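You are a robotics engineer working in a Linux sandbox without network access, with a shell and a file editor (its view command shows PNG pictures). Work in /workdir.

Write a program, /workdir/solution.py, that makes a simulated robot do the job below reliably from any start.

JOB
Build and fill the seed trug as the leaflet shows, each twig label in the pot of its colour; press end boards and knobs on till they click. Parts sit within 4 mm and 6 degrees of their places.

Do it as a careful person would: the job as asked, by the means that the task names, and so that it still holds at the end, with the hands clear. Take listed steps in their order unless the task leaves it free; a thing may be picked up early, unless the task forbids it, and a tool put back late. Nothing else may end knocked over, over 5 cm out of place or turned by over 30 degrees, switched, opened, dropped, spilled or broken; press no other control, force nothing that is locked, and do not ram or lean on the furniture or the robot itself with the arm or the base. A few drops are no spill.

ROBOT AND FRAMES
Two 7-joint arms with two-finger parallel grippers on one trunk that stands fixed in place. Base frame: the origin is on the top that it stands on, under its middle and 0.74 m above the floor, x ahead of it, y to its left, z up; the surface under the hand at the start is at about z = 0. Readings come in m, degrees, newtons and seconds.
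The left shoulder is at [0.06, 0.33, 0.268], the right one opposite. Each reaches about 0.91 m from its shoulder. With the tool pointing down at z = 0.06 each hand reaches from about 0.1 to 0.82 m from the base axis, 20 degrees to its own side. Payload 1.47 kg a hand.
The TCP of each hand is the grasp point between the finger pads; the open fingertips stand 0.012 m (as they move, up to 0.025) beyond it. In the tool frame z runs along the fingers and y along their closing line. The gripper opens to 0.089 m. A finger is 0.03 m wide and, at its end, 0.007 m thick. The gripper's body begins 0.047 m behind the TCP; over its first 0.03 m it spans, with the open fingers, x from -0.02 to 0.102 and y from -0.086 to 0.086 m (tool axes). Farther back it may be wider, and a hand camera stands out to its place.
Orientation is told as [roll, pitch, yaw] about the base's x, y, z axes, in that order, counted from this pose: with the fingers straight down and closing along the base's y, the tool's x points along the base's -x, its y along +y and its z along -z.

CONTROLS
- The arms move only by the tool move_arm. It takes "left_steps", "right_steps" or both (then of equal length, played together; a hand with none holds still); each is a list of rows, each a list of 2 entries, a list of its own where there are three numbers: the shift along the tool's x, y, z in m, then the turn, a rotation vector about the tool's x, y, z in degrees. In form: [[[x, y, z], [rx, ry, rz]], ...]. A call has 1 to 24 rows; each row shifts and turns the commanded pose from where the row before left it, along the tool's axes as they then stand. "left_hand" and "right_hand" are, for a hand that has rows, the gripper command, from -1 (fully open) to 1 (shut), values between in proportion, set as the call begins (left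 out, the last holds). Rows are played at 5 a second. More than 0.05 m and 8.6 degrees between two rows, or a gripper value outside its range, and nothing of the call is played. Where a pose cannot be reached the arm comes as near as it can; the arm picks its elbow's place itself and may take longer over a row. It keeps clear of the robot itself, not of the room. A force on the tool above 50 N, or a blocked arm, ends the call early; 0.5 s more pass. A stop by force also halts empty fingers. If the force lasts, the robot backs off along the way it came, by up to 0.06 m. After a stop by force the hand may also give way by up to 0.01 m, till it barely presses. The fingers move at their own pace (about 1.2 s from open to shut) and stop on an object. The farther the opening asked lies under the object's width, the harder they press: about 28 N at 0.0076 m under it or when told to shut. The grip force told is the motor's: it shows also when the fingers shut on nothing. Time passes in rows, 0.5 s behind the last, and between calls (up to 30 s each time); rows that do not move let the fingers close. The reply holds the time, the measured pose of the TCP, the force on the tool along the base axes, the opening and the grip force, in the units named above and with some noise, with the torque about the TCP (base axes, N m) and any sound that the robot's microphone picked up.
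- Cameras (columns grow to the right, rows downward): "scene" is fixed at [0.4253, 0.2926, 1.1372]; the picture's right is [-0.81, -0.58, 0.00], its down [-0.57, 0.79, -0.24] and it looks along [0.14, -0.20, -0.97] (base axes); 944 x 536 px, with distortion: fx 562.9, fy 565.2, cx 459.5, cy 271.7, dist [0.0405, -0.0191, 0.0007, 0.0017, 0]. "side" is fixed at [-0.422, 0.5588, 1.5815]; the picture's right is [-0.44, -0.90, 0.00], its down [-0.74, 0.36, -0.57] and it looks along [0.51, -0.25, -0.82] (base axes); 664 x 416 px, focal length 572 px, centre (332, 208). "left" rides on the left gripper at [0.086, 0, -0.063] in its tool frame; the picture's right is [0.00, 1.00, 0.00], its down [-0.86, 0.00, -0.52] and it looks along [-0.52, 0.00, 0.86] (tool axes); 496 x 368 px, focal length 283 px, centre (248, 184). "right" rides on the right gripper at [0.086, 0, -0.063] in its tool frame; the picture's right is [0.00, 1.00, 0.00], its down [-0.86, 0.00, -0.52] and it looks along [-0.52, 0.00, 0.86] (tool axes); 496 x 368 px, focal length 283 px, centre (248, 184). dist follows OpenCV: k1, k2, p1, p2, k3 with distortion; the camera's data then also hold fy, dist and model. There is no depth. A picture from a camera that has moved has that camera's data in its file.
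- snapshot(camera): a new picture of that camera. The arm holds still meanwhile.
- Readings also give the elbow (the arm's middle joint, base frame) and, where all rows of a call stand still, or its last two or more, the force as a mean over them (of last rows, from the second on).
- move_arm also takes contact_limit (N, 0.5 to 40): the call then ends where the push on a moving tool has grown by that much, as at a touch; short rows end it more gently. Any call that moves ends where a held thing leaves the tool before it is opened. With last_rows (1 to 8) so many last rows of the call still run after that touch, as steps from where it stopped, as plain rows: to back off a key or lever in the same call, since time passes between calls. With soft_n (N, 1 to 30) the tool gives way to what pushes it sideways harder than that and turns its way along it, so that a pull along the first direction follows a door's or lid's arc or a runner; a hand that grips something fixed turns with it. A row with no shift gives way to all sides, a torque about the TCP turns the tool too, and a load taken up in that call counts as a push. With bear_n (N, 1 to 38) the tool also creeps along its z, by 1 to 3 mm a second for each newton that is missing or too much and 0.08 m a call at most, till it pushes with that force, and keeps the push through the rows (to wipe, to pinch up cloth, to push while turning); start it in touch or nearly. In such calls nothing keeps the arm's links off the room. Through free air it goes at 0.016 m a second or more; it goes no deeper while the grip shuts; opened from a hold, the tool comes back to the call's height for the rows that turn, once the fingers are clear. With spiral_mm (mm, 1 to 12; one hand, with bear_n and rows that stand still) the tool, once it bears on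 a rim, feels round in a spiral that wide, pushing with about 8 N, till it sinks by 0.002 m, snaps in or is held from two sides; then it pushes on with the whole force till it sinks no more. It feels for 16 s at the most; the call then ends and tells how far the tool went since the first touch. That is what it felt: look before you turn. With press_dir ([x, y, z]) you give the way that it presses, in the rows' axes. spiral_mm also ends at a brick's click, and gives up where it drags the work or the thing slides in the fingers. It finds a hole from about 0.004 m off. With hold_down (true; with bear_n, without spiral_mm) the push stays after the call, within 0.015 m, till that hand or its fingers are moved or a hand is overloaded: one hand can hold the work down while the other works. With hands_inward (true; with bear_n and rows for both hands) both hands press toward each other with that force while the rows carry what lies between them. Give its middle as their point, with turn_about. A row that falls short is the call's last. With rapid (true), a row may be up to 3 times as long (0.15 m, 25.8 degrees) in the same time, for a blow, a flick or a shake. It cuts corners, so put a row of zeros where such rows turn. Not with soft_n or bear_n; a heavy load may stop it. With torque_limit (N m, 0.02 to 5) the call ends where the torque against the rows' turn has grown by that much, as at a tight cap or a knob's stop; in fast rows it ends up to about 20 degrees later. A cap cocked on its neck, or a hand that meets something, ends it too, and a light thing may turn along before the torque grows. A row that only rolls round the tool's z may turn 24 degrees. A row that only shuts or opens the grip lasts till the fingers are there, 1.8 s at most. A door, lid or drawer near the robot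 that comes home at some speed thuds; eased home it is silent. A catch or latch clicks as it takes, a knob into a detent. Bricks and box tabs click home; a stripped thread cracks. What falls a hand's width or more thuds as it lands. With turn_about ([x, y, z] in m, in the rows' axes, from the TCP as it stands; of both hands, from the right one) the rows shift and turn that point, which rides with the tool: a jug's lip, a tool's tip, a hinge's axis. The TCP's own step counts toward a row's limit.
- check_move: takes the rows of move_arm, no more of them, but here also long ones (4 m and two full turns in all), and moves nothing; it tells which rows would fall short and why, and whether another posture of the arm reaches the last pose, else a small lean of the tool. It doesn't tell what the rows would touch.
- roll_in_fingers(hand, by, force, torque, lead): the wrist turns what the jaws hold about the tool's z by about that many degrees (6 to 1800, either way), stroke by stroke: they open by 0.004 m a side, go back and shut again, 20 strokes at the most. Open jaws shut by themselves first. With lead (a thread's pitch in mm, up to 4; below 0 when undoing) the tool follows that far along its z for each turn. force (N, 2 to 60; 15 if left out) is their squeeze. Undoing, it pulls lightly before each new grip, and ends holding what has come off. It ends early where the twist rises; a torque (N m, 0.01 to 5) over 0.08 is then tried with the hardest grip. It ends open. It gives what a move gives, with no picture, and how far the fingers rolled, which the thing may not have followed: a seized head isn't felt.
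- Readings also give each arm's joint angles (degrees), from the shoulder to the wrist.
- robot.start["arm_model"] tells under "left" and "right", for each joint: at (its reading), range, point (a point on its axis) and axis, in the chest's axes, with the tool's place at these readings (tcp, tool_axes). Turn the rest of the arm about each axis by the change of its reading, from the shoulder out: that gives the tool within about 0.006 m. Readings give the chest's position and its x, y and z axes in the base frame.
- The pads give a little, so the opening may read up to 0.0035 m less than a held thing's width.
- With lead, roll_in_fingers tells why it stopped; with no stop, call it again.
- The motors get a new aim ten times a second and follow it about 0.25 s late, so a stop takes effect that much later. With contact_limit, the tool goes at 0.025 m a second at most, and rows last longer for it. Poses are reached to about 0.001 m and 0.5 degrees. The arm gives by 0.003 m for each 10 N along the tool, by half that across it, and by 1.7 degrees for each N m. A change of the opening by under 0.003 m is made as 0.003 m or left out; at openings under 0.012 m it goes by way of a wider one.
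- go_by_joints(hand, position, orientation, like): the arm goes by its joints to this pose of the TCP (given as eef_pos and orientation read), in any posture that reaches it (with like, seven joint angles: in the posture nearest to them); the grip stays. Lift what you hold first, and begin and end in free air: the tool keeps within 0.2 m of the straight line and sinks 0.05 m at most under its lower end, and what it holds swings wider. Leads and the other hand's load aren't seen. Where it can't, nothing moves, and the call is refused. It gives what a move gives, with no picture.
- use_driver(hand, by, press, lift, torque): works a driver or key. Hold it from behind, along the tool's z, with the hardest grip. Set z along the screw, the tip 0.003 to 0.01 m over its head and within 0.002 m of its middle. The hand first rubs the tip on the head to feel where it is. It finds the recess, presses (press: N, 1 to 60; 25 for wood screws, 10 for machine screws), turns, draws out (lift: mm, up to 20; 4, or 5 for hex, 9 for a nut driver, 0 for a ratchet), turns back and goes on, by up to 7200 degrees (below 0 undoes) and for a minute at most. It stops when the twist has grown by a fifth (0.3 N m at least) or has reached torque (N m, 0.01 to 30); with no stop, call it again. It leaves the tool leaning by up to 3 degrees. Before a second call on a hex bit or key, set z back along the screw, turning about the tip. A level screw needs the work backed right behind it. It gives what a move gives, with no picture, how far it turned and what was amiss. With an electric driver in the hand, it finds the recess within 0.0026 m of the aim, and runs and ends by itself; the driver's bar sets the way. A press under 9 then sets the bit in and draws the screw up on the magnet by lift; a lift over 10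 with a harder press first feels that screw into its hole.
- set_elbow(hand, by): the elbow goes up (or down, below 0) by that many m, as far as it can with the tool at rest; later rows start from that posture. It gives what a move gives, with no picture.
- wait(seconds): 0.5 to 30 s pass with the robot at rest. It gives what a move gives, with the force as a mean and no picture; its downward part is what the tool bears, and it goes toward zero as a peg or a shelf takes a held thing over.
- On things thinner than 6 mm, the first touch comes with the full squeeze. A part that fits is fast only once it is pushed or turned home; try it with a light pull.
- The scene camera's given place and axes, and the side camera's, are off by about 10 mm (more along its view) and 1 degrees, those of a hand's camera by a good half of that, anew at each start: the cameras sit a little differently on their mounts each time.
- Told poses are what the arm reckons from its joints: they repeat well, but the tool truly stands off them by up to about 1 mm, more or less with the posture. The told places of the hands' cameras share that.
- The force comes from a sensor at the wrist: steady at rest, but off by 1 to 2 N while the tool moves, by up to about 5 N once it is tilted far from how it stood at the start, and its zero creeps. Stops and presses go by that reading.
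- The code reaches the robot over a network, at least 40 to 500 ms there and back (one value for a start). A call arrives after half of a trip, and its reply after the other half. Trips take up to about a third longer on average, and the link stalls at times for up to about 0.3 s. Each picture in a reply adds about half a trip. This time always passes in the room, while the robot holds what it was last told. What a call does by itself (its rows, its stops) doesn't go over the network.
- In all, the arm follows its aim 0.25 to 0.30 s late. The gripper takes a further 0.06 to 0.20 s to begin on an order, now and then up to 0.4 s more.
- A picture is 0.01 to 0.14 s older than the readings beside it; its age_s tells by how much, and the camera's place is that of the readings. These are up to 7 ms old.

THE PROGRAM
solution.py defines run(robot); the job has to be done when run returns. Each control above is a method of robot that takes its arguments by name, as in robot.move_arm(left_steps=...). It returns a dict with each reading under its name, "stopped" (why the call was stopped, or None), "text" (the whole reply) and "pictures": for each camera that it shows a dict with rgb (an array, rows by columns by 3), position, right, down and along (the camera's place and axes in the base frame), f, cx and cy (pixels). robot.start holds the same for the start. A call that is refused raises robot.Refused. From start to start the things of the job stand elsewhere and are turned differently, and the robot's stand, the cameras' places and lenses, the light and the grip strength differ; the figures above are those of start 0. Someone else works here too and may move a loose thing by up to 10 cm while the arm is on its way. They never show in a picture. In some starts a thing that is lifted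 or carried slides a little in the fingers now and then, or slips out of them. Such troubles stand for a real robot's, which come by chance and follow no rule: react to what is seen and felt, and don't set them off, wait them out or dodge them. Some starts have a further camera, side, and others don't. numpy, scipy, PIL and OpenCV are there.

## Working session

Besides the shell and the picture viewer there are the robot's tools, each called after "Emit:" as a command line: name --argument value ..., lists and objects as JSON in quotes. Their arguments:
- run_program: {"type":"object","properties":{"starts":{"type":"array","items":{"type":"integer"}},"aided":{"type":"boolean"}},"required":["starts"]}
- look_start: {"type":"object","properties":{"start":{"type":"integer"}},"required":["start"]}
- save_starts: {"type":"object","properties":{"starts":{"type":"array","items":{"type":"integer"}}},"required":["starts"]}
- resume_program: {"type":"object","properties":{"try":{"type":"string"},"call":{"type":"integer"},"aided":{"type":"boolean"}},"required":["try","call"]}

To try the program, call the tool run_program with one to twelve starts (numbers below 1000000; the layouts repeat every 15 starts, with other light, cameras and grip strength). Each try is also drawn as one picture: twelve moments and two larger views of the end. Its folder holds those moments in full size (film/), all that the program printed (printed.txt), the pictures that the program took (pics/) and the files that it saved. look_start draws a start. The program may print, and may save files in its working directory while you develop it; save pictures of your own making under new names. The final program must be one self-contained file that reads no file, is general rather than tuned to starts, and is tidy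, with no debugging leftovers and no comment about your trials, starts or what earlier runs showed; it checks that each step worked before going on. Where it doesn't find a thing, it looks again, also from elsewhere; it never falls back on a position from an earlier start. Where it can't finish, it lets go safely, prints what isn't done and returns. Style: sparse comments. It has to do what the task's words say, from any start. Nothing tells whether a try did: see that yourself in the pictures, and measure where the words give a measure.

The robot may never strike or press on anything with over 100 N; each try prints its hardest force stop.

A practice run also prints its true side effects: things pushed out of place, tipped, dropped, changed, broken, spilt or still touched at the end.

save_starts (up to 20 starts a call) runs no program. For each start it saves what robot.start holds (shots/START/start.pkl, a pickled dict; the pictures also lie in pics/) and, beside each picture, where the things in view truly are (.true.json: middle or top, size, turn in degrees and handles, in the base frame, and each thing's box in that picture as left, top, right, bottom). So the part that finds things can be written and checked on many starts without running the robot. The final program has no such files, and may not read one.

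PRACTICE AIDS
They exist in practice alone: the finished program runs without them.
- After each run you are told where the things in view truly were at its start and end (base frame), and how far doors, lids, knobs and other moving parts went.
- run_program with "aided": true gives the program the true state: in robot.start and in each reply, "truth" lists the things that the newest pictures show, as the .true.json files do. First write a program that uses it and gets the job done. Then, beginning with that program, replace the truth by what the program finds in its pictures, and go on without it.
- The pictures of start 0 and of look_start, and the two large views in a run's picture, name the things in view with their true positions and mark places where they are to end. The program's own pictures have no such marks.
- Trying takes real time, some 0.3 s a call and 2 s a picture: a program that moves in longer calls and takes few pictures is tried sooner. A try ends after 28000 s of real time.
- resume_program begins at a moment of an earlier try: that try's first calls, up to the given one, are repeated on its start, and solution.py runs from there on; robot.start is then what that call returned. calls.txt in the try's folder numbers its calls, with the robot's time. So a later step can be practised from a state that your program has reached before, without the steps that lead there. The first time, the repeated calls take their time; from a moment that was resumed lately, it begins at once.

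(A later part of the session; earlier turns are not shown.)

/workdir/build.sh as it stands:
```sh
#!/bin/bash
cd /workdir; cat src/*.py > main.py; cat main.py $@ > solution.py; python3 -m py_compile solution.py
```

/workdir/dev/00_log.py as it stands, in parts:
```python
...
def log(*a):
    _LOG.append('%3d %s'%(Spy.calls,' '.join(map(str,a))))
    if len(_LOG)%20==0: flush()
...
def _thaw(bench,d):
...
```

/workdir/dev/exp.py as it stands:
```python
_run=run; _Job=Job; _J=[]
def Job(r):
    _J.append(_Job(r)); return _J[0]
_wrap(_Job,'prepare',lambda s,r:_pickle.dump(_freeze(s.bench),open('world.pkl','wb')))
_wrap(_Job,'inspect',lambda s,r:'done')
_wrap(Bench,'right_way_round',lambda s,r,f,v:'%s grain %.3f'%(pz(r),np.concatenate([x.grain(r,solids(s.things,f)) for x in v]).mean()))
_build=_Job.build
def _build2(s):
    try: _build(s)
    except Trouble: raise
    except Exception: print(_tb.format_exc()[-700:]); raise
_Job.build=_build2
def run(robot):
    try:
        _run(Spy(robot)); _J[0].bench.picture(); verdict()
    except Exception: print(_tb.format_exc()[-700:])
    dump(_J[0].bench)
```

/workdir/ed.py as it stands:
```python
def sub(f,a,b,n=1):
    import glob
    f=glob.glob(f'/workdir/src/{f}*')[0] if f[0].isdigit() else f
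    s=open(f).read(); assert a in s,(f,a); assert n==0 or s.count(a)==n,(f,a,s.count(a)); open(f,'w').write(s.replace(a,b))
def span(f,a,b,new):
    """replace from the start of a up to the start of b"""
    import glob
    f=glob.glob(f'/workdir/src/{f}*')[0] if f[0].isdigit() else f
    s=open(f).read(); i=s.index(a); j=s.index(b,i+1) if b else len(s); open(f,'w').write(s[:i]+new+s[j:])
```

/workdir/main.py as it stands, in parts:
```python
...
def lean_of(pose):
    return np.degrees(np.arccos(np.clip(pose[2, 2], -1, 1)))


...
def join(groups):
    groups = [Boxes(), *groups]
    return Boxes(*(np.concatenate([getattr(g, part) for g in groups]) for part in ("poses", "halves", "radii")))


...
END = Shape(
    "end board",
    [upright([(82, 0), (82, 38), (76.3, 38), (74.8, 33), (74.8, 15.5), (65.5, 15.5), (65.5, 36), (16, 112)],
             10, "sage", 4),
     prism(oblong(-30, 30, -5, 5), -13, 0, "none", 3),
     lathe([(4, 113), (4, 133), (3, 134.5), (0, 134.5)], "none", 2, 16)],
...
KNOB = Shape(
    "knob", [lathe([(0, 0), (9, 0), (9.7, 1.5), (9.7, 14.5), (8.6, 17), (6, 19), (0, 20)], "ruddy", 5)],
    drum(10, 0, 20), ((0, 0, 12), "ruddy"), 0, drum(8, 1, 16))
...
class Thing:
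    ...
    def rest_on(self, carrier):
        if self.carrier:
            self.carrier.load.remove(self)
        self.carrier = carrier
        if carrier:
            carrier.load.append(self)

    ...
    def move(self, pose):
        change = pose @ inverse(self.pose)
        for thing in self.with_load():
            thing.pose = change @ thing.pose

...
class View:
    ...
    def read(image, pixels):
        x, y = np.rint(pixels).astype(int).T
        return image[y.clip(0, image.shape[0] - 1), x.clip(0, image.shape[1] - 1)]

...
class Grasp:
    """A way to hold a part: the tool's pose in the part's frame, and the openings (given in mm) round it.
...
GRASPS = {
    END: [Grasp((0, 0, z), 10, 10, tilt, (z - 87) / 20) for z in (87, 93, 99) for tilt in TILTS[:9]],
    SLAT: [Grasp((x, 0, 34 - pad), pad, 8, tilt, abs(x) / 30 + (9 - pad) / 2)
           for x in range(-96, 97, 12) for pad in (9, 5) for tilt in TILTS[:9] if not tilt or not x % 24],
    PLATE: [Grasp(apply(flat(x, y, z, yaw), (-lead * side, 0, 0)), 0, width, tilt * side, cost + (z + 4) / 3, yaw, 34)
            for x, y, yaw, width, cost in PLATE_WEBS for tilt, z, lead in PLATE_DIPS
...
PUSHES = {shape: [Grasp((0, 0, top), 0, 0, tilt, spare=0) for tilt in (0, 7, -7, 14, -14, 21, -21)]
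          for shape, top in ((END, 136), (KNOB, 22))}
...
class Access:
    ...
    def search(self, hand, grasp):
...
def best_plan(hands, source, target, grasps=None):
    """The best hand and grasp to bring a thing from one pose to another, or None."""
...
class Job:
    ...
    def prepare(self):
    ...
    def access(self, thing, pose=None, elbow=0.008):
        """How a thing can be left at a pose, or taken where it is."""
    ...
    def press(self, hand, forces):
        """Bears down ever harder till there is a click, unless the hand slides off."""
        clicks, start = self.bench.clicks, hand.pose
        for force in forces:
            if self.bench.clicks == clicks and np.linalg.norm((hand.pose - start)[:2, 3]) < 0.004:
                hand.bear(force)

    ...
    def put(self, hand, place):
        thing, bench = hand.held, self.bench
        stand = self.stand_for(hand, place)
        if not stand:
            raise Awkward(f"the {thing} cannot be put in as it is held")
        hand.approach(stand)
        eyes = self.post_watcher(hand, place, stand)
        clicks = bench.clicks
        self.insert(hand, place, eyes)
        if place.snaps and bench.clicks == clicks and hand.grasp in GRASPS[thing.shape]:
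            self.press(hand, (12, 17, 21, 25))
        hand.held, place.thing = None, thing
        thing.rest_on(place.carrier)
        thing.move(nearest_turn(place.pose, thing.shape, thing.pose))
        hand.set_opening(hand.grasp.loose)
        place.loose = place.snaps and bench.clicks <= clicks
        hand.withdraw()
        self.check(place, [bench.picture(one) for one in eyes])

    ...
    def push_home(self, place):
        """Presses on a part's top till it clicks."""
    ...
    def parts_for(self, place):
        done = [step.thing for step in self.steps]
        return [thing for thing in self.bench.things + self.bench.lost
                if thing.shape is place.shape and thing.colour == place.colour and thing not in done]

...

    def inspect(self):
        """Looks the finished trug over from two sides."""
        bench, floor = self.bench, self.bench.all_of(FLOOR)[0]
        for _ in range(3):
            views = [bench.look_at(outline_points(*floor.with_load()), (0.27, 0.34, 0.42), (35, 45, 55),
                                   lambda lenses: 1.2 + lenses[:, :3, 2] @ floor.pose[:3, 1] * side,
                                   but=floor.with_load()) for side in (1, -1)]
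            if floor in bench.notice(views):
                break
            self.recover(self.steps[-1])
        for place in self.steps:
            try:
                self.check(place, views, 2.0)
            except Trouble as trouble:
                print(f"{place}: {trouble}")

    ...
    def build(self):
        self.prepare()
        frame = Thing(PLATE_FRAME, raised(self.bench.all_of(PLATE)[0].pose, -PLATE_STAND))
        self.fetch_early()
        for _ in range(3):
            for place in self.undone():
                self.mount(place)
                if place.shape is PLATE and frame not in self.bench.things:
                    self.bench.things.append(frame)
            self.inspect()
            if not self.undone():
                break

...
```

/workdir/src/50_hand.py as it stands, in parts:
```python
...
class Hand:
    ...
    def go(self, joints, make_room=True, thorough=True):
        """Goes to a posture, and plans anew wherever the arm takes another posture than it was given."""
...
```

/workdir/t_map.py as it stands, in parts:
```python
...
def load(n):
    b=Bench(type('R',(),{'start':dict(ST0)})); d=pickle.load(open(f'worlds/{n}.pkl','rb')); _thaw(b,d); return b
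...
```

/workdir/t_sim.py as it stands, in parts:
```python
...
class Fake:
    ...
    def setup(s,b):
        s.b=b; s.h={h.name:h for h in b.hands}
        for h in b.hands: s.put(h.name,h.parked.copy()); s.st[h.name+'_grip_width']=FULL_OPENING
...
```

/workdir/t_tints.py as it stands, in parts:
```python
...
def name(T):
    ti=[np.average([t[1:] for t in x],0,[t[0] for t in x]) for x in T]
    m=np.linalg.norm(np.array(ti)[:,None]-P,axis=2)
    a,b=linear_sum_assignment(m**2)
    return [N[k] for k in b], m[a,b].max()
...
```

```bash
cd /workdir && cat > t_pop3.py <<'E'
import glob,re,numpy as np,collections
C=collections.Counter()
for d in sorted(glob.glob('runs/0[34]*')):
    try: L=open(d+'/log.txt').read().split('\n')
    except: continue
    k=[i for i,l in enumerate(L) if 'plan_for knob' in l]
    if not k: continue
    for l in L[k[0]:]:
        m=re.search(r'heard: (.*)',l)
        if m:
            w=float(re.search(r'w([\d.]+)',l)[1]); b=re.search(r'bear_=(\d+)',l); z=float(re.search(r', ([\d.]+)\] F',l)[1])
            C[m[1][:30],'shut' if w<3 else 'grip' if w<22 else 'open',('low' if z<165 else 'high') if 3<w<22 else '',b[1] if b else '-']+=1
        if 'did not click' in l: print(d,l[:100])
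for k in sorted(C): print(k,C[k])
E
python3 t_pop3.py; grep -l "did not click" runs/0[34]*/printed.txt; sed -n 145,162p src/50_hand.py; grep -h -o "heard: .*" runs/0*/log.txt | sort | uniq -c | sort -rn | head; cat sims.sh; grep -n "def bear" -A12 src/50_hand.py
```

```text
('pop', 'open', '', '-') 11
('snap', 'grip', 'high', '17') 53
('snap', 'grip', 'high', '21') 4
('snap', 'grip', 'low', '17') 68
('snap', 'grip', 'low', '21') 25
('snap', 'grip', 'low', '25') 6
('snap', 'shut', '', '14') 12
('snap', 'shut', '', '20') 34
('thud', 'open', '', '-') 1
runs/032_start0/printed.txt
runs/039_start116/printed.txt
        slid = by_its_ends(views, thing, things)
        if apart(slid, thing.pose) > MM:
            fitted(slid)
        self.grip = inverse(self.pose) @ thing.pose

    def call(self, method, **arguments):
        try:
            self.bench.state = getattr(self.bench.robot, method)(**arguments)
        except self.bench.robot.Refused as refusal:
            raise Barred(f"the {self.name} arm refused a move: {refusal}") from None
        self.bench.clicks += ("snap" in self.bench.state["text"]) - ("pop" in self.bench.state["text"])
        for hand in self.bench.hands:
            hand.mind_load(hand is self and "left the tool" in (self.bench.state["stopped"] or ""))
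        return self.bench.state["stopped"]

    def mind_load(self, gone):
        if self.held:
            self.held.move(self.pose @ self.grip)
    494 heard: snap
     11 heard: pop
      4 heard: thud | stopped (left hand): the held thing left the tool; the commanded pose is now the measured one
      2 heard: thud | stopped (right hand): the held thing left the tool; the commanded pose is now the measured one
      2 heard: thud
      2 heard: snap | hardest press of base, trunk or arm so far: 33 N
      1 heard: snap, snap
#!/bin/bash
cd /workdir; export OMP_NUM_THREADS=1; printf '%s\n' ${@:2} | xargs -P2 -n1 python3 $1 2>&1 | sort -n
199:    def bear(self, force, spiral=0, rows=()):
200-        """Presses straight down with this force, giving way sideways or else feeling round in a spiral."""
201-        manner = {"spiral_mm": spiral} if spiral else {"soft_n": 10 if rows else 1.5}
202-        self.play([STILL] * (4 if rows else 8) + list(rows), bear_n=force,
203-                  press_dir=(-UP @ self.pose[:3, :3]).tolist(), **manner)
204-
205-    def set_opening(self, opening):
206-        if abs(opening - self.opening) > 0.002:
207-            self.play([STILL], opening)
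208-
209-    def arm_room(self, postures, obstacles, most=0.05):
210-        """The gap between the arm's links and the obstacles; the shoulder counts once the tall leaflet is found."""
211-        links = self.arm.links(postures)[0 if self.bench.all_of(LEAFLET) else 1:]
```

```bash
cd /workdir && grep "snap, snap" runs/0*/log.txt | cut -c1-250; cat runs/032_start0/printed.txt | head -8; n=$(grep -n "plan_for knob" runs/032_start0/log.txt | head -1 | cut -d: -f1); tail -n +$n runs/032_start0/log.txt | grep -v "PIC\|go_b\|HELD\|FITS [^k]" | cut -c1-170 | sed 's/ q \[[^]]*\]//' | head -50
```

```text
runs/020_start33/log.txt:860   . move l 6 bear_=23 t1760 [456.8, 207.8, 163.1] F [-11.6, 4.3, 21.9] w19.1 q [16, -5, 2, 134, -2, 52, 110]  heard: snap, snap
yellow pot: DROPPED yellow pot tilt 20
purple pot: the purple pot slipped out of the right hand
red label: DROPPED red label tilt 0
blue label: DROPPED blue label tilt 25
white label: DROPPED white label tilt 10
white label: the white label is not where it was
white label: the fingers missed the white label
green label: the green label is not where it was
764 plan_for knob right tilt 0 cost 1.8 (349.8 -66.2 -0.1 y-8.8 l0.0)  cpu11.5
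765   . move r 1 right=0.11 t1523 [507.1, 20.0, 206.2] F [0.8, -0.4, -0.6] w40.1  
769   . move r 10 conta=4 t1529 [350.4, -66.9, 52.0] F [0.8, 0.2, -0.3] w40.1  
771   . move r 13 conta=3 t1532 [350.4, -66.7, 29.1] F [0.6, -0.2, -0.8] w40.1  
772   . move r 1 right=1 t1534 [350.4, -66.7, 29.2] F [0.4, -0.2, -0.1] w19.7  
773   . move r 9  t1536 [350.6, -66.9, 78.6] F [0.5, 0.1, -0.7] w19.7  
775   . move r 10 conta=5 t1539 [349.7, -66.6, 79.1] F [0.9, 0.3, -0.5] w19.7  
776   . move r 1 right=-0.12 t1540 [349.7, -66.6, 79.1] F [0.7, 0.1, -0.5] w49.6  
777   . move r 1 right=-1 t1542 [349.7, -66.6, 79.1] F [0.8, 0.3, -0.4] w88.7  
781 spot knob n2 0.84 (356.0 70.5 19.9 y44.2 l180.0) None cpu4.1
785 spot knob n3 0.84 (355.5 72.5 -0.0 y-2.3 l0.0) None cpu4.6
785 plan_for knob left tilt 10 cost 3.4 (355.5 72.5 -0.0 y-168.7 l0.0)  cpu16.8
786   . move l 1 left_=0.11 t1583 [224.3, 699.0, 277.0] F [-0.2, -0.2, -1.0] w39.4  
794   . move l 19 conta=4 t1601 [353.8, 72.6, 54.1] F [0.0, -0.2, -1.0] w39.4  
796   . move l 13 conta=3 t1604 [353.9, 72.4, 29.3] F [-0.5, -0.2, -1.0] w39.4  
797   . move l 1 left_=1 t1606 [353.9, 72.3, 29.2] F [-0.4, -0.3, -0.9] w19.7  
798   . move l 13  t1609 [353.2, 71.9, 124.0] F [-0.4, -0.6, -1.0] w19.7  
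806   . move l 12 conta=6 t1622 [614.3, 16.8, 183.8] F [-0.3, -0.2, -1.1] w19.7  
809   . move l 13 conta=5 t1625 [614.4, 16.9, 176.9] F [-0.4, -0.2, -1.3] w19.7  stopped in row 7 (left hand): TOUCH
810   . move l 8 bear_=9 soft_=1.5 t1628 [614.7, 17.6, 168.4] F [-1.9, 1.7, 9.5] w19.7  
810 insert LEFT [-0.6 -0.6 -0.6 | 0.1 0.2 -0.0] cpu2.2
811   . move l 8 bear_=12 soft_=1.5 t1630 [614.5, 17.7, 168.1] F [-0.3, 0.0, 10.5] w19.7  
812   . move l 8 bear_=17 soft_=1.5 t1632 [614.2, 17.9, 165.1] F [0.4, 0.4, 16.1] w19.0  heard: snap
813   . move l 1 left_=0.36 t1633 [614.2, 17.9, 165.0] F [-0.4, -0.1, -1.5] w28.6  
814   . move l 9  t1636 [611.7, 19.6, 203.8] F [-0.3, -0.3, -1.2] w28.6  
816 FITS knob True [-0.8 0.4 -0.3 | 0.7 -0.0 -0.0]
816 plan_for knob left tilt 20 cost 4.0 (144.1 -210.5 0.1 y-0.4 l0.0)  cpu8.3
817   . move l 1 left_=0.11 t1646 [611.7, 19.6, 203.6] F [-0.4, -0.2, -1.3] w39.1  
822 find_again knob True (137.1 -204.9 0.1 y-2.1 l0.0) cpu0.0
822 plan_for knob left tilt 10 cost 3.5 (137.1 -204.9 0.1 y-2.1 l0.0)  cpu7.3
824 find_again knob True (64.1 -154.2 0.2 y3.6 l0.0) cpu0.0
824 plan_for knob left tilt 0 cost 1.6 (64.2 -154.2 0.2 y3.6 l0.0)  cpu2.0
830   . move l 10 conta=4 t1677 [64.6, -154.5, 51.7] F [-0.4, -0.3, -1.0] w39.1  
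832   . move l 13 conta=3 t1681 [64.3, -154.5, 29.4] F [-0.3, -0.1, -1.1] w39.1  
833   . move l 1 left_=1 t1682 [64.2, -154.3, 29.5] F [-0.6, -0.2, -0.7] w19.7  
834   . move l 9  t1685 [63.9, -153.8, 79.1] F [-0.3, -0.4, -1.0] w19.7  
836   . move l 4 conta=5 t1686 [64.5, -154.6, 81.0] F [-0.1, -0.4, -1.3] w19.7  
837   . move l 1 left_=-0.12 t1688 [64.4, -154.3, 81.9] F [0.0, -0.3, -1.2] w50.0  
845   . move l 1 left_=-1 t1707 [223.8, 697.9, 276.2] F [-0.2, -0.2, -1.2] w88.7  
850 spot knob n2 0.84 (36.5 -127.4 0.1 y2.4 l0.0) None cpu3.9
861 spot knob n3 0.87 (37.9 -126.2 20.0 y26.6 l180.0) None cpu4.9
867 spot knob n2 0.77 (32.8 -125.3 0.0 y-3.1 l0.0) None cpu4.2
871 spot knob n3 0.84 (37.9 -125.7 20.0 y-132.1 l180.0) None cpu4.8
877 spot knob n2 0.83 (39.4 -126.7 0.1 y0.5 l0.0) None cpu4.0
881 spot knob n3 0.89 (38.0 -126.1 0.3 y2.6 l0.0) None cpu4.4
881 plan_for knob left tilt 0 cost 3.0 (38.0 -126.1 0.3 y72.2 l0.0)  cpu7.2
882   . move l 1 left_=0.11 t1817 [97.5, -126.6, 117.7] F [-0.6, -0.7, -1.6] w39.1  
882 explore 24 cpu12.6
889   . move l 10 conta=4 t1851 [36.5, -124.4, 52.4] F [-0.4, -0.7, -1.6] w39.1  
891   . move l 13 conta=3 t1854 [37.4, -123.7, 29.7] F [-0.3, -0.2, -1.4] w39.1  
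```

```bash
cd /workdir && n=$(grep -n "plan_for knob" runs/039_start116/log.txt | tail -1 | cut -d: -f1); tail -n +$n runs/039_start116/log.txt | grep -v "PIC\|go_b\|HELD\|FITS [^k]" | sed 's/ q \[[^]]*\]//' | cut -c1-200 | head -40; cat t_sim.py | head -70
```

```text
624 plan_for knob left tilt 20 cost 4.0 (658.7 307.8 -0.0 y0.1 l0.0)  cpu3.4
625   . move l 1 left_=0.11 t1192 [459.2, -11.5, 219.8] F [0.4, -0.1, 0.0] w40.0  
629   . move l 10 conta=4 t1199 [665.3, 304.2, 56.7] F [0.1, -0.1, -0.1] w40.0  
631   . move l 13 conta=3 t1202 [663.9, 303.3, 30.3] F [0.3, -0.2, -0.3] w40.0  
632   . move l 1 left_=1 t1204 [663.9, 303.2, 30.2] F [0.3, 0.1, -0.2] w19.6  
633   . move l 9  t1206 [664.1, 303.7, 81.0] F [0.4, -0.1, -0.4] w19.6  
641   . move l 12 conta=6 t1220 [399.4, -214.9, 184.6] F [0.6, 0.4, -0.3] w19.6  
644   . move l 5 conta=6 t1224 [400.5, -214.3, 184.5] F [0.2, 0.2, -0.3] w19.6  
645   . move l 13 conta=5 t1226 [401.0, -215.4, 169.8] F [0.0, 0.7, 0.4] w19.6  stopped in row 10 (left hand): TOUCH
645 insert LEFT [-1.1 -0.3 -1.3 | -0.1 0.2 0.0] cpu3.1
646   . move l 8 bear_=12 soft_=1.5 t1228 [401.2, -215.2, 168.4] F [0.1, 2.2, 11.5] w19.6  
647   . move l 8 bear_=17 soft_=1.5 t1231 [401.3, -215.4, 167.1] F [0.4, 2.0, 16.6] w19.6  
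648   . move l 8 bear_=21 soft_=1.5 t1233 [401.4, -215.3, 167.1] F [0.3, 0.4, 20.2] w19.6  
649   . move l 8 bear_=25 soft_=1.5 t1235 [401.3, -215.2, 167.1] F [0.1, 0.9, 24.9] w19.6  
650   . move l 1 left_=0.36 t1237 [400.9, -215.6, 167.1] F [0.3, -0.9, 1.8] w27.9  
651   . move l 9  t1239 [399.5, -210.7, 196.7] F [0.2, 0.4, -0.2] w28.4  
654 FITS knob True [0.2 1.2 0.0 | -1.2 1.0 0.0]
655   . move l 1 left_=1 t1243 [399.6, -210.6, 196.6] F [0.2, 0.3, -0.2] w0.0  
657   . move l 12 conta=5 t1247 [403.8, -214.1, 191.5] F [0.2, 0.3, 0.2] w0.0  
658   . move l 10 conta=5 t1249 [404.2, -214.8, 189.7] F [0.3, 0.0, 0.7] w0.0  stopped in row 6 (left hand): TOUCH
659   . move l 8 bear_=14 soft_=1.5 t1251 [406.0, -215.8, 188.1] F [1.3, 1.5, 14.1] w0.0  
660   . move l 8 bear_=20 soft_=1.5 t1254 [406.8, -216.5, 187.8] F [-0.2, 1.6, 20.4] w0.0  
661   . move l 8 bear_=26 soft_=1.5 t1256 [406.9, -217.0, 187.4] F [1.1, 0.5, 25.6] w0.0  
662   . move l 8 bear_=32 soft_=1.5 t1258 [407.2, -217.7, 186.9] F [0.3, -0.2, 31.9] w0.0  
663   . move l 8 bear_=38 soft_=1.5 t1260 [407.3, -219.1, 186.0] F [0.4, -0.8, 38.2] w0.0  
664   . move l 9  t1262 [404.1, -212.7, 200.0] F [0.4, 0.4, -0.3] w0.0  
666   . move l 12 conta=5 t1267 [404.3, -213.8, 192.1] F [0.6, 0.3, -0.1] w0.0  
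667   . move l 11 conta=5 t1269 [404.7, -213.7, 188.8] F [0.5, -0.1, 0.5] w0.0  stopped in row 7 (left hand): TOUCH
668   . move l 8 bear_=14 soft_=1.5 t1271 [406.8, -215.2, 186.6] F [1.3, 1.0, 13.6] w0.0  
669   . move l 8 bear_=20 soft_=1.5 t1273 [407.4, -215.6, 185.8] F [0.3, 2.1, 20.5] w0.0  
670   . move l 8 bear_=26 soft_=1.5 t1276 [407.4, -215.7, 185.5] F [-0.2, 0.3, 25.6] w0.0  
671   . move l 8 bear_=32 soft_=1.5 t1278 [407.5, -215.9, 185.2] F [0.3, -0.9, 30.7] w0.0  
672   . move l 8 bear_=38 soft_=1.5 t1280 [407.3, -216.0, 185.0] F [0.2, -0.6, 38.4] w0.0  
673   . move l 9  t1282 [403.5, -210.1, 199.7] F [0.5, 0.1, -0.2] w0.0  
675   . move l 12 conta=5 t1287 [403.9, -213.8, 192.9] F [0.4, 0.4, -0.2] w0.0  
676   . move l 11 conta=5 t1290 [404.2, -214.3, 181.1] F [0.0, 0.2, 2.9] w0.0  
677   . move l 8 bear_=14 soft_=1.5 t1292 [403.1, -219.2, 180.1] F [-0.2, -2.8, 12.7] w0.0  
678   . move l 8 bear_=20 soft_=1.5 t1294 [401.8, -222.6, 178.5] F [-0.5, -3.6, 18.5] w0.0  
679   . move l 8 bear_=26 soft_=1.5 t1296 [401.7, -226.2, 172.1] F [-0.3, -1.6, 24.4] w0.0  
680   . move l 8 bear_=32 soft_=1.5 t1298 [396.4, -230.1, 162.6] F [-0.2, 1.0, 1.6] w0.0  stopped in row 8 (left hand): the force on the tool passed its limit at 50 N (the readings are from after the 
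"""kinematic simulation of the job on a surveyed world (no pictures, no contact)"""
import lab
from t_map import *
G=vars(lab); _thaw=lab._thaw
class Fake:
    class Refused(Exception): pass
    def __init__(s):
        s.st={k:v for k,v in ST0.items() if k!='pictures'}; s.start=s.st; s.q={}; s.w={}; s.P={}; s.t=0; s.worst=[]; s.n=0
    def setup(s,b):
        s.b=b; s.h={h.name:h for h in b.hands}
        for h in b.hands: s.put(h.name,h.parked.copy()); s.st[h.name+'_grip_width']=FULL_OPENING
    def put(s,n,q,P=None):
        P=s.h[n].arm.tool(q)[0] if P is None else P; s.P[n]=P; R=P@inverse(FINGERS_DOWN)
        s.st.update({n+'_joint angles':list(q),n+'_eef_pos':P[:3,3].tolist(),n+'_orientation':Rotation.from_matrix(R[:3,:3]).as_euler('xyz',degrees=True).tolist(),'stopped':None,'text':''})
    def go_by_joints(s,hand,like,**k):
        s.t+=.85+abs(np.subtract(like,s.st[hand+'_joint angles'])).max()/52; s.n+=1; s.put(hand,np.array(like)); return s.st
    def move_arm(s,**k):
        n='left' if 'left_steps' in k else 'right'; P=s.P[n]; h=s.h[n]; s.n+=1
        for a,r in k[n+'_steps']:
            assert np.linalg.norm(a)<.05 and np.linalg.norm(r)<8.6
            P=P@twist([*a,*np.radians(r)]); s.t+=.2
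        q,f=h.arm.solve(P,np.array(s.st[n+'_joint angles']))
        if not f[0]: log('IKFAIL',pz(P),q.round())
        s.put(n,q[0],P)
        if n+'_hand' in k:
            w=(1-k[n+'_hand'])/2*FULL_OPENING; s.st[n+'_grip_width']=max(w,s.closing if w==0 else 0)
        if k.get('bear_n',0)>20: s.st['text']='snap'
        return s.st
class FV:
    def __init__(s,b): s.b=b
    def bare_table(s):
        spots=grid(*TABLE,0.005); ok=(abs(spots[:,1])<.39)&(spots[:,0]<.98); ok&=~(s.b.taken()+s.b.body()).hide(np.array([.42,.29,1.14]),spots+[0,0,.001])
        ok=np.pad(ok.reshape(len(np.unique(spots[:,1])),-1).astype(np.uint8),1); return spots,.005*cv2.distanceTransform(ok,cv2.DIST_L2,5)[1:-1,1:-1].ravel()
def simulate(n,prep=None,only=None):
    r=Fake(); j=Job(r); b=j.bench; _thaw(b,pickle.load(open(f'worlds/{n}.pkl','rb'))); r.setup(b); b.survey=lambda:None; j.prepare()
    b.picture=lambda h=None:FV(b); j.confirm=j.sight_held=j.check=lambda *a:None
    def locate(t,seats): b.lost.remove(t); b.things+=t.with_load()
    b.locate=locate
    dr=j.drag
    def drag(t):
        tc=j.touch; got=[]
        def touch(a,p):
            h=tc(a,p)
            if h: got.append((h,h.pose))
            return h
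        j.touch=touch; dr(t); j.touch=tc
        if got: h,P=got[0]; d=(h.pose-P)[:3,3]*[1,1,0]; t.move(shift(*d)@t.pose); log('SAY dragged',(d*1e3).round())
        else: log('SAY no drag')
    j.drag=drag
    pk=j.pick
    def pick(p): r.closing=p.grasp.width; pk(p)
    j.pick=pick; G['_LOG'].clear(); t0=time.time()
    try:
        if prep: prep(j)
        else: j.fetch_early()
        for st in j.steps if only is None else only(j): j.mount(st,j.parts_for(st))
        for h in b.hands: h.park()
    except Trouble as e: log('SAY END',e)
    return j,r,list(G['_LOG']),time.time()-t0
G['flush']=lambda:None; G['print']=lambda *a:log('SAY',*a)
def report(n,L,r,dt):
    o=[]
    for l in L:
        w=l.split()
        if w[1]=='plan_for' and 'NONE' not in l:
            m=l.split(' tilt ')[1].split()
            if float(m[2])>5 or 'VIA' in l: o.append(l[13:].split(' (')[0].replace('tilt ','t').replace('cost ','c')+(' VIA'+l.split('VIA')[1][:14] if 'VIA' in l else ''))
        elif 'SAY' in l or 'explore' in l or 'NOWATCH' in l or 'IKFAIL' in l: o.append(l[4:].upper())
    o=[k if n==1 else f'{k} x{n}' for k,n in __import__('collections').Counter(o).items()]
    sys.stdout.write(f'{n}: {r.n} calls {r.t:.0f}s robot, {dt:.0f}s cpu | '+'; '.join(o)[:420]+'\n'); sys.stdout.flush()
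```

```bash
cd /workdir && python3 - <<'E'
from ed import sub,span
sub('80','''        if place.snaps and bench.clicks == clicks and hand.grasp in GRASPS[thing.shape]:
            self.press(hand, (12, 17, 21, 25))
''','''        # A knob would slide up between the pads and only just catch, so it is pressed on after it is let go.
        if place.snaps and thing.shape is END and bench.clicks == clicks and hand.grasp in GRASPS[END]:
            self.press(hand, (12, 17, 21, 25))
''')
sub('80','''    def inspect(self):
''','''    def count_clicks(self):
        """Presses on the knobs again if a part was heard to come off and has not clicked since."""
        needed, knobs = sum(place.snaps for place in self.steps), self.steps[-2:]
        for place in knobs:
            if self.bench.clicks < needed:
                with contextlib.suppress(Trouble):
                    self.push_home(place)
        for place in knobs:
            place.loose = self.bench.clicks < needed

    def inspect(self):
''')
sub('80','''            self.inspect()
            if not''','''            self.count_clicks()
            self.inspect()
            if not''')
E
sed -i 's/j.mount(st,j.parts_for(st))/j.mount(st)/' t_sim.py; tail -12 t_sim.py; ls worlds | tr '\n' ' '; grep -n "def withdraw" -A16 src/50_hand.py
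```

```text
    o=[]
    for l in L:
        w=l.split()
        if w[1]=='plan_for' and 'NONE' not in l:
            m=l.split(' tilt ')[1].split()
            if float(m[2])>5 or 'VIA' in l: o.append(l[13:].split(' (')[0].replace('tilt ','t').replace('cost ','c')+(' VIA'+l.split('VIA')[1][:14] if 'VIA' in l else ''))
        elif 'SAY' in l or 'explore' in l or 'NOWATCH' in l or 'IKFAIL' in l: o.append(l[4:].upper())
    o=[k if n==1 else f'{k} x{n}' for k,n in __import__('collections').Counter(o).items()]
    sys.stdout.write(f'{n}: {r.n} calls {r.t:.0f}s robot, {dt:.0f}s cpu | '+'; '.join(o)[:420]+'\n'); sys.stdout.flush()
if __name__=='__main__':
    for n in map(int,sys.argv[1:]):
        j,r,L,dt=simulate(n); report(n,L,r,dt)
0.pkl 1.pkl 10.pkl 100.pkl 101.pkl 102.pkl 103.pkl 104.pkl 105.pkl 106.pkl 107.pkl 108.pkl 109.pkl 11.pkl 110.pkl 111.pkl 112.pkl 113.pkl 114.pkl 115.pkl 116.pkl 117.pkl 118.pkl 119.pkl 12.pkl 120.pkl 121.pkl 122.pkl 123.pkl 124.pkl 125.pkl 126.pkl 127.pkl 128.pkl 129.pkl 13.pkl 14.pkl 2.pkl 3.pkl 4.pkl 5.pkl 6.pkl 7.pkl 8.pkl 9.pkl 405:    def withdraw(self):
406-        """Rises straight out of the stand at which the hand has worked."""
407-        rise = (self.stand.above - self.pose)[:3, 3] @ self.stand.up if self.stand else 0.0
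408-        if rise > 0.003 and self.glide(raised(self.pose, rise, self.stand.up), 0.01):
409-            raise Trouble(f"the {self.name} hand is caught")
410-        self.stand = None
411-
412-    def is_parked(self):
413-        return self.is_at(self.arm.tool(self.parked)[0], 0.02)
414-
415-    def park(self):
416-        if not self.is_parked():
417-            self.go(self.parked)
418-
419-
```

```bash
cd /workdir && ./build.sh && cat > t_push.py <<'E'
from t_sim import *
for n in map(int,sys.argv[1:]):
    r=Fake(); j=Job(r); b=j.bench; _thaw(b,pickle.load(open(f'worlds/{n}.pkl','rb'))) if 0 else lab._thaw(b,pickle.load(open(f'worlds/{n}.pkl','rb'))); r.setup(b); b.survey=lambda:None; j.prepare()
    for st in j.steps:
        t=j.parts_for(st)[0]; t.rest_on(st.carrier); t.move(st.pose); st.thing=t
    o=[]
    for st in j.steps[-2:]:
        a=j.access(st.thing); p=best_plan(b.hands,a,a,PUSHES[KNOB])
        o.append('NONE' if not p else '%s t%.0f c%.1f'%(p.hand.name[0],180-lean_of(p.grasp.pose),p.cost))
    sys.stdout.write('%d %s\n'%(n,' | '.join(o)))
E
./sims.sh t_push.py $(seq 0 14) $(seq 100 129) | paste - - -
```

```text
0 l t0 c0.3 | l t0 c0.2	1 l t0 c0.2 | l t0 c0.3	2 l t0 c0.2 | l t0 c0.3
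3 l t0 c0.2 | r t0 c0.3	4 l t0 c0.2 | l t0 c0.3	5 r t0 c0.3 | r t0 c0.2
6 l t0 c0.2 | l t0 c0.3	7 r t0 c0.7 | l t0 c0.2	8 l t7 c1.0 | l t0 c0.3
9 l t0 c0.2 | l t0 c0.3	10 l t0 c0.2 | l t0 c0.3	11 r t0 c0.3 | r t0 c0.2
12 l t0 c0.2 | l t0 c0.3	13 l t14 c0.9 | l t0 c0.3	14 l t0 c0.2 | l t0 c0.2
100 l t0 c0.2 | l t0 c0.3	101 r t0 c0.3 | r t0 c0.2	102 l t0 c0.2 | l t0 c0.2
103 r t0 c0.3 | r t0 c0.2	104 l t0 c0.2 | l t0 c0.2	105 l t0 c0.2 | r t0 c0.3
106 l t0 c0.2 | l t0 c0.3	107 l t0 c0.2 | l t0 c0.2	108 l t0 c0.2 | l t0 c0.3
109 l t0 c0.2 | l t0 c0.2	110 l t0 c0.2 | l t0 c0.2	111 r t0 c0.2 | l t0 c0.3
112 l t14 c0.9 | l t0 c0.2	113 r t0 c0.3 | r t0 c0.2	114 l t0 c0.2 | l t0 c0.2
115 r t0 c0.3 | l t0 c0.2	116 r t0 c0.3 | l t0 c0.2	117 l t0 c0.2 | l t0 c0.2
118 l t0 c0.2 | l t0 c0.3	119 l t0 c0.2 | l t0 c0.3	120 l t0 c0.2 | l t0 c0.2
121 r t0 c0.3 | r t0 c0.2	122 l t0 c0.2 | l t0 c0.2	123 r t0 c0.3 | r t0 c0.2
124 l t0 c0.2 | l t0 c0.2	125 l t0 c0.2 | l t0 c0.2	126 l t0 c0.2 | l t0 c0.3
127 l t0 c0.2 | l t0 c0.3	128 l t0 c0.2 | l t0 c0.2	129 l t0 c0.2 | r t0 c0.3
```

```bash
cd /workdir && python3 - <<'E'
from ed import sub,span
sub('70','''PUSHES = {shape: [Grasp((0, 0, top), 0, 0, tilt, spare=0) for tilt in (0, 7, -7, 14, -14, 21, -21)]
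          for shape, top in ((END, 136), (KNOB, 22))}''','''PUSHES = {shape: [Grasp((0, 0, top), 0, 0, tilt, abs(tilt) / 5, spare=0) for tilt in (0, 7, -7, 14, -14, 21, -21)]
          for shape, top in ((END, 136), (KNOB, 22))}''')
E
./build.sh; ./sims.sh t_push.py 8 13 112 | paste - - -; ./build.sh dev/00_log.py dev/exp.py
```

```text
8 l t7 c2.4 | l t0 c0.3	13 l t7 c3.5 | l t0 c0.3	112 l t7 c2.9 | l t0 c0.2
```

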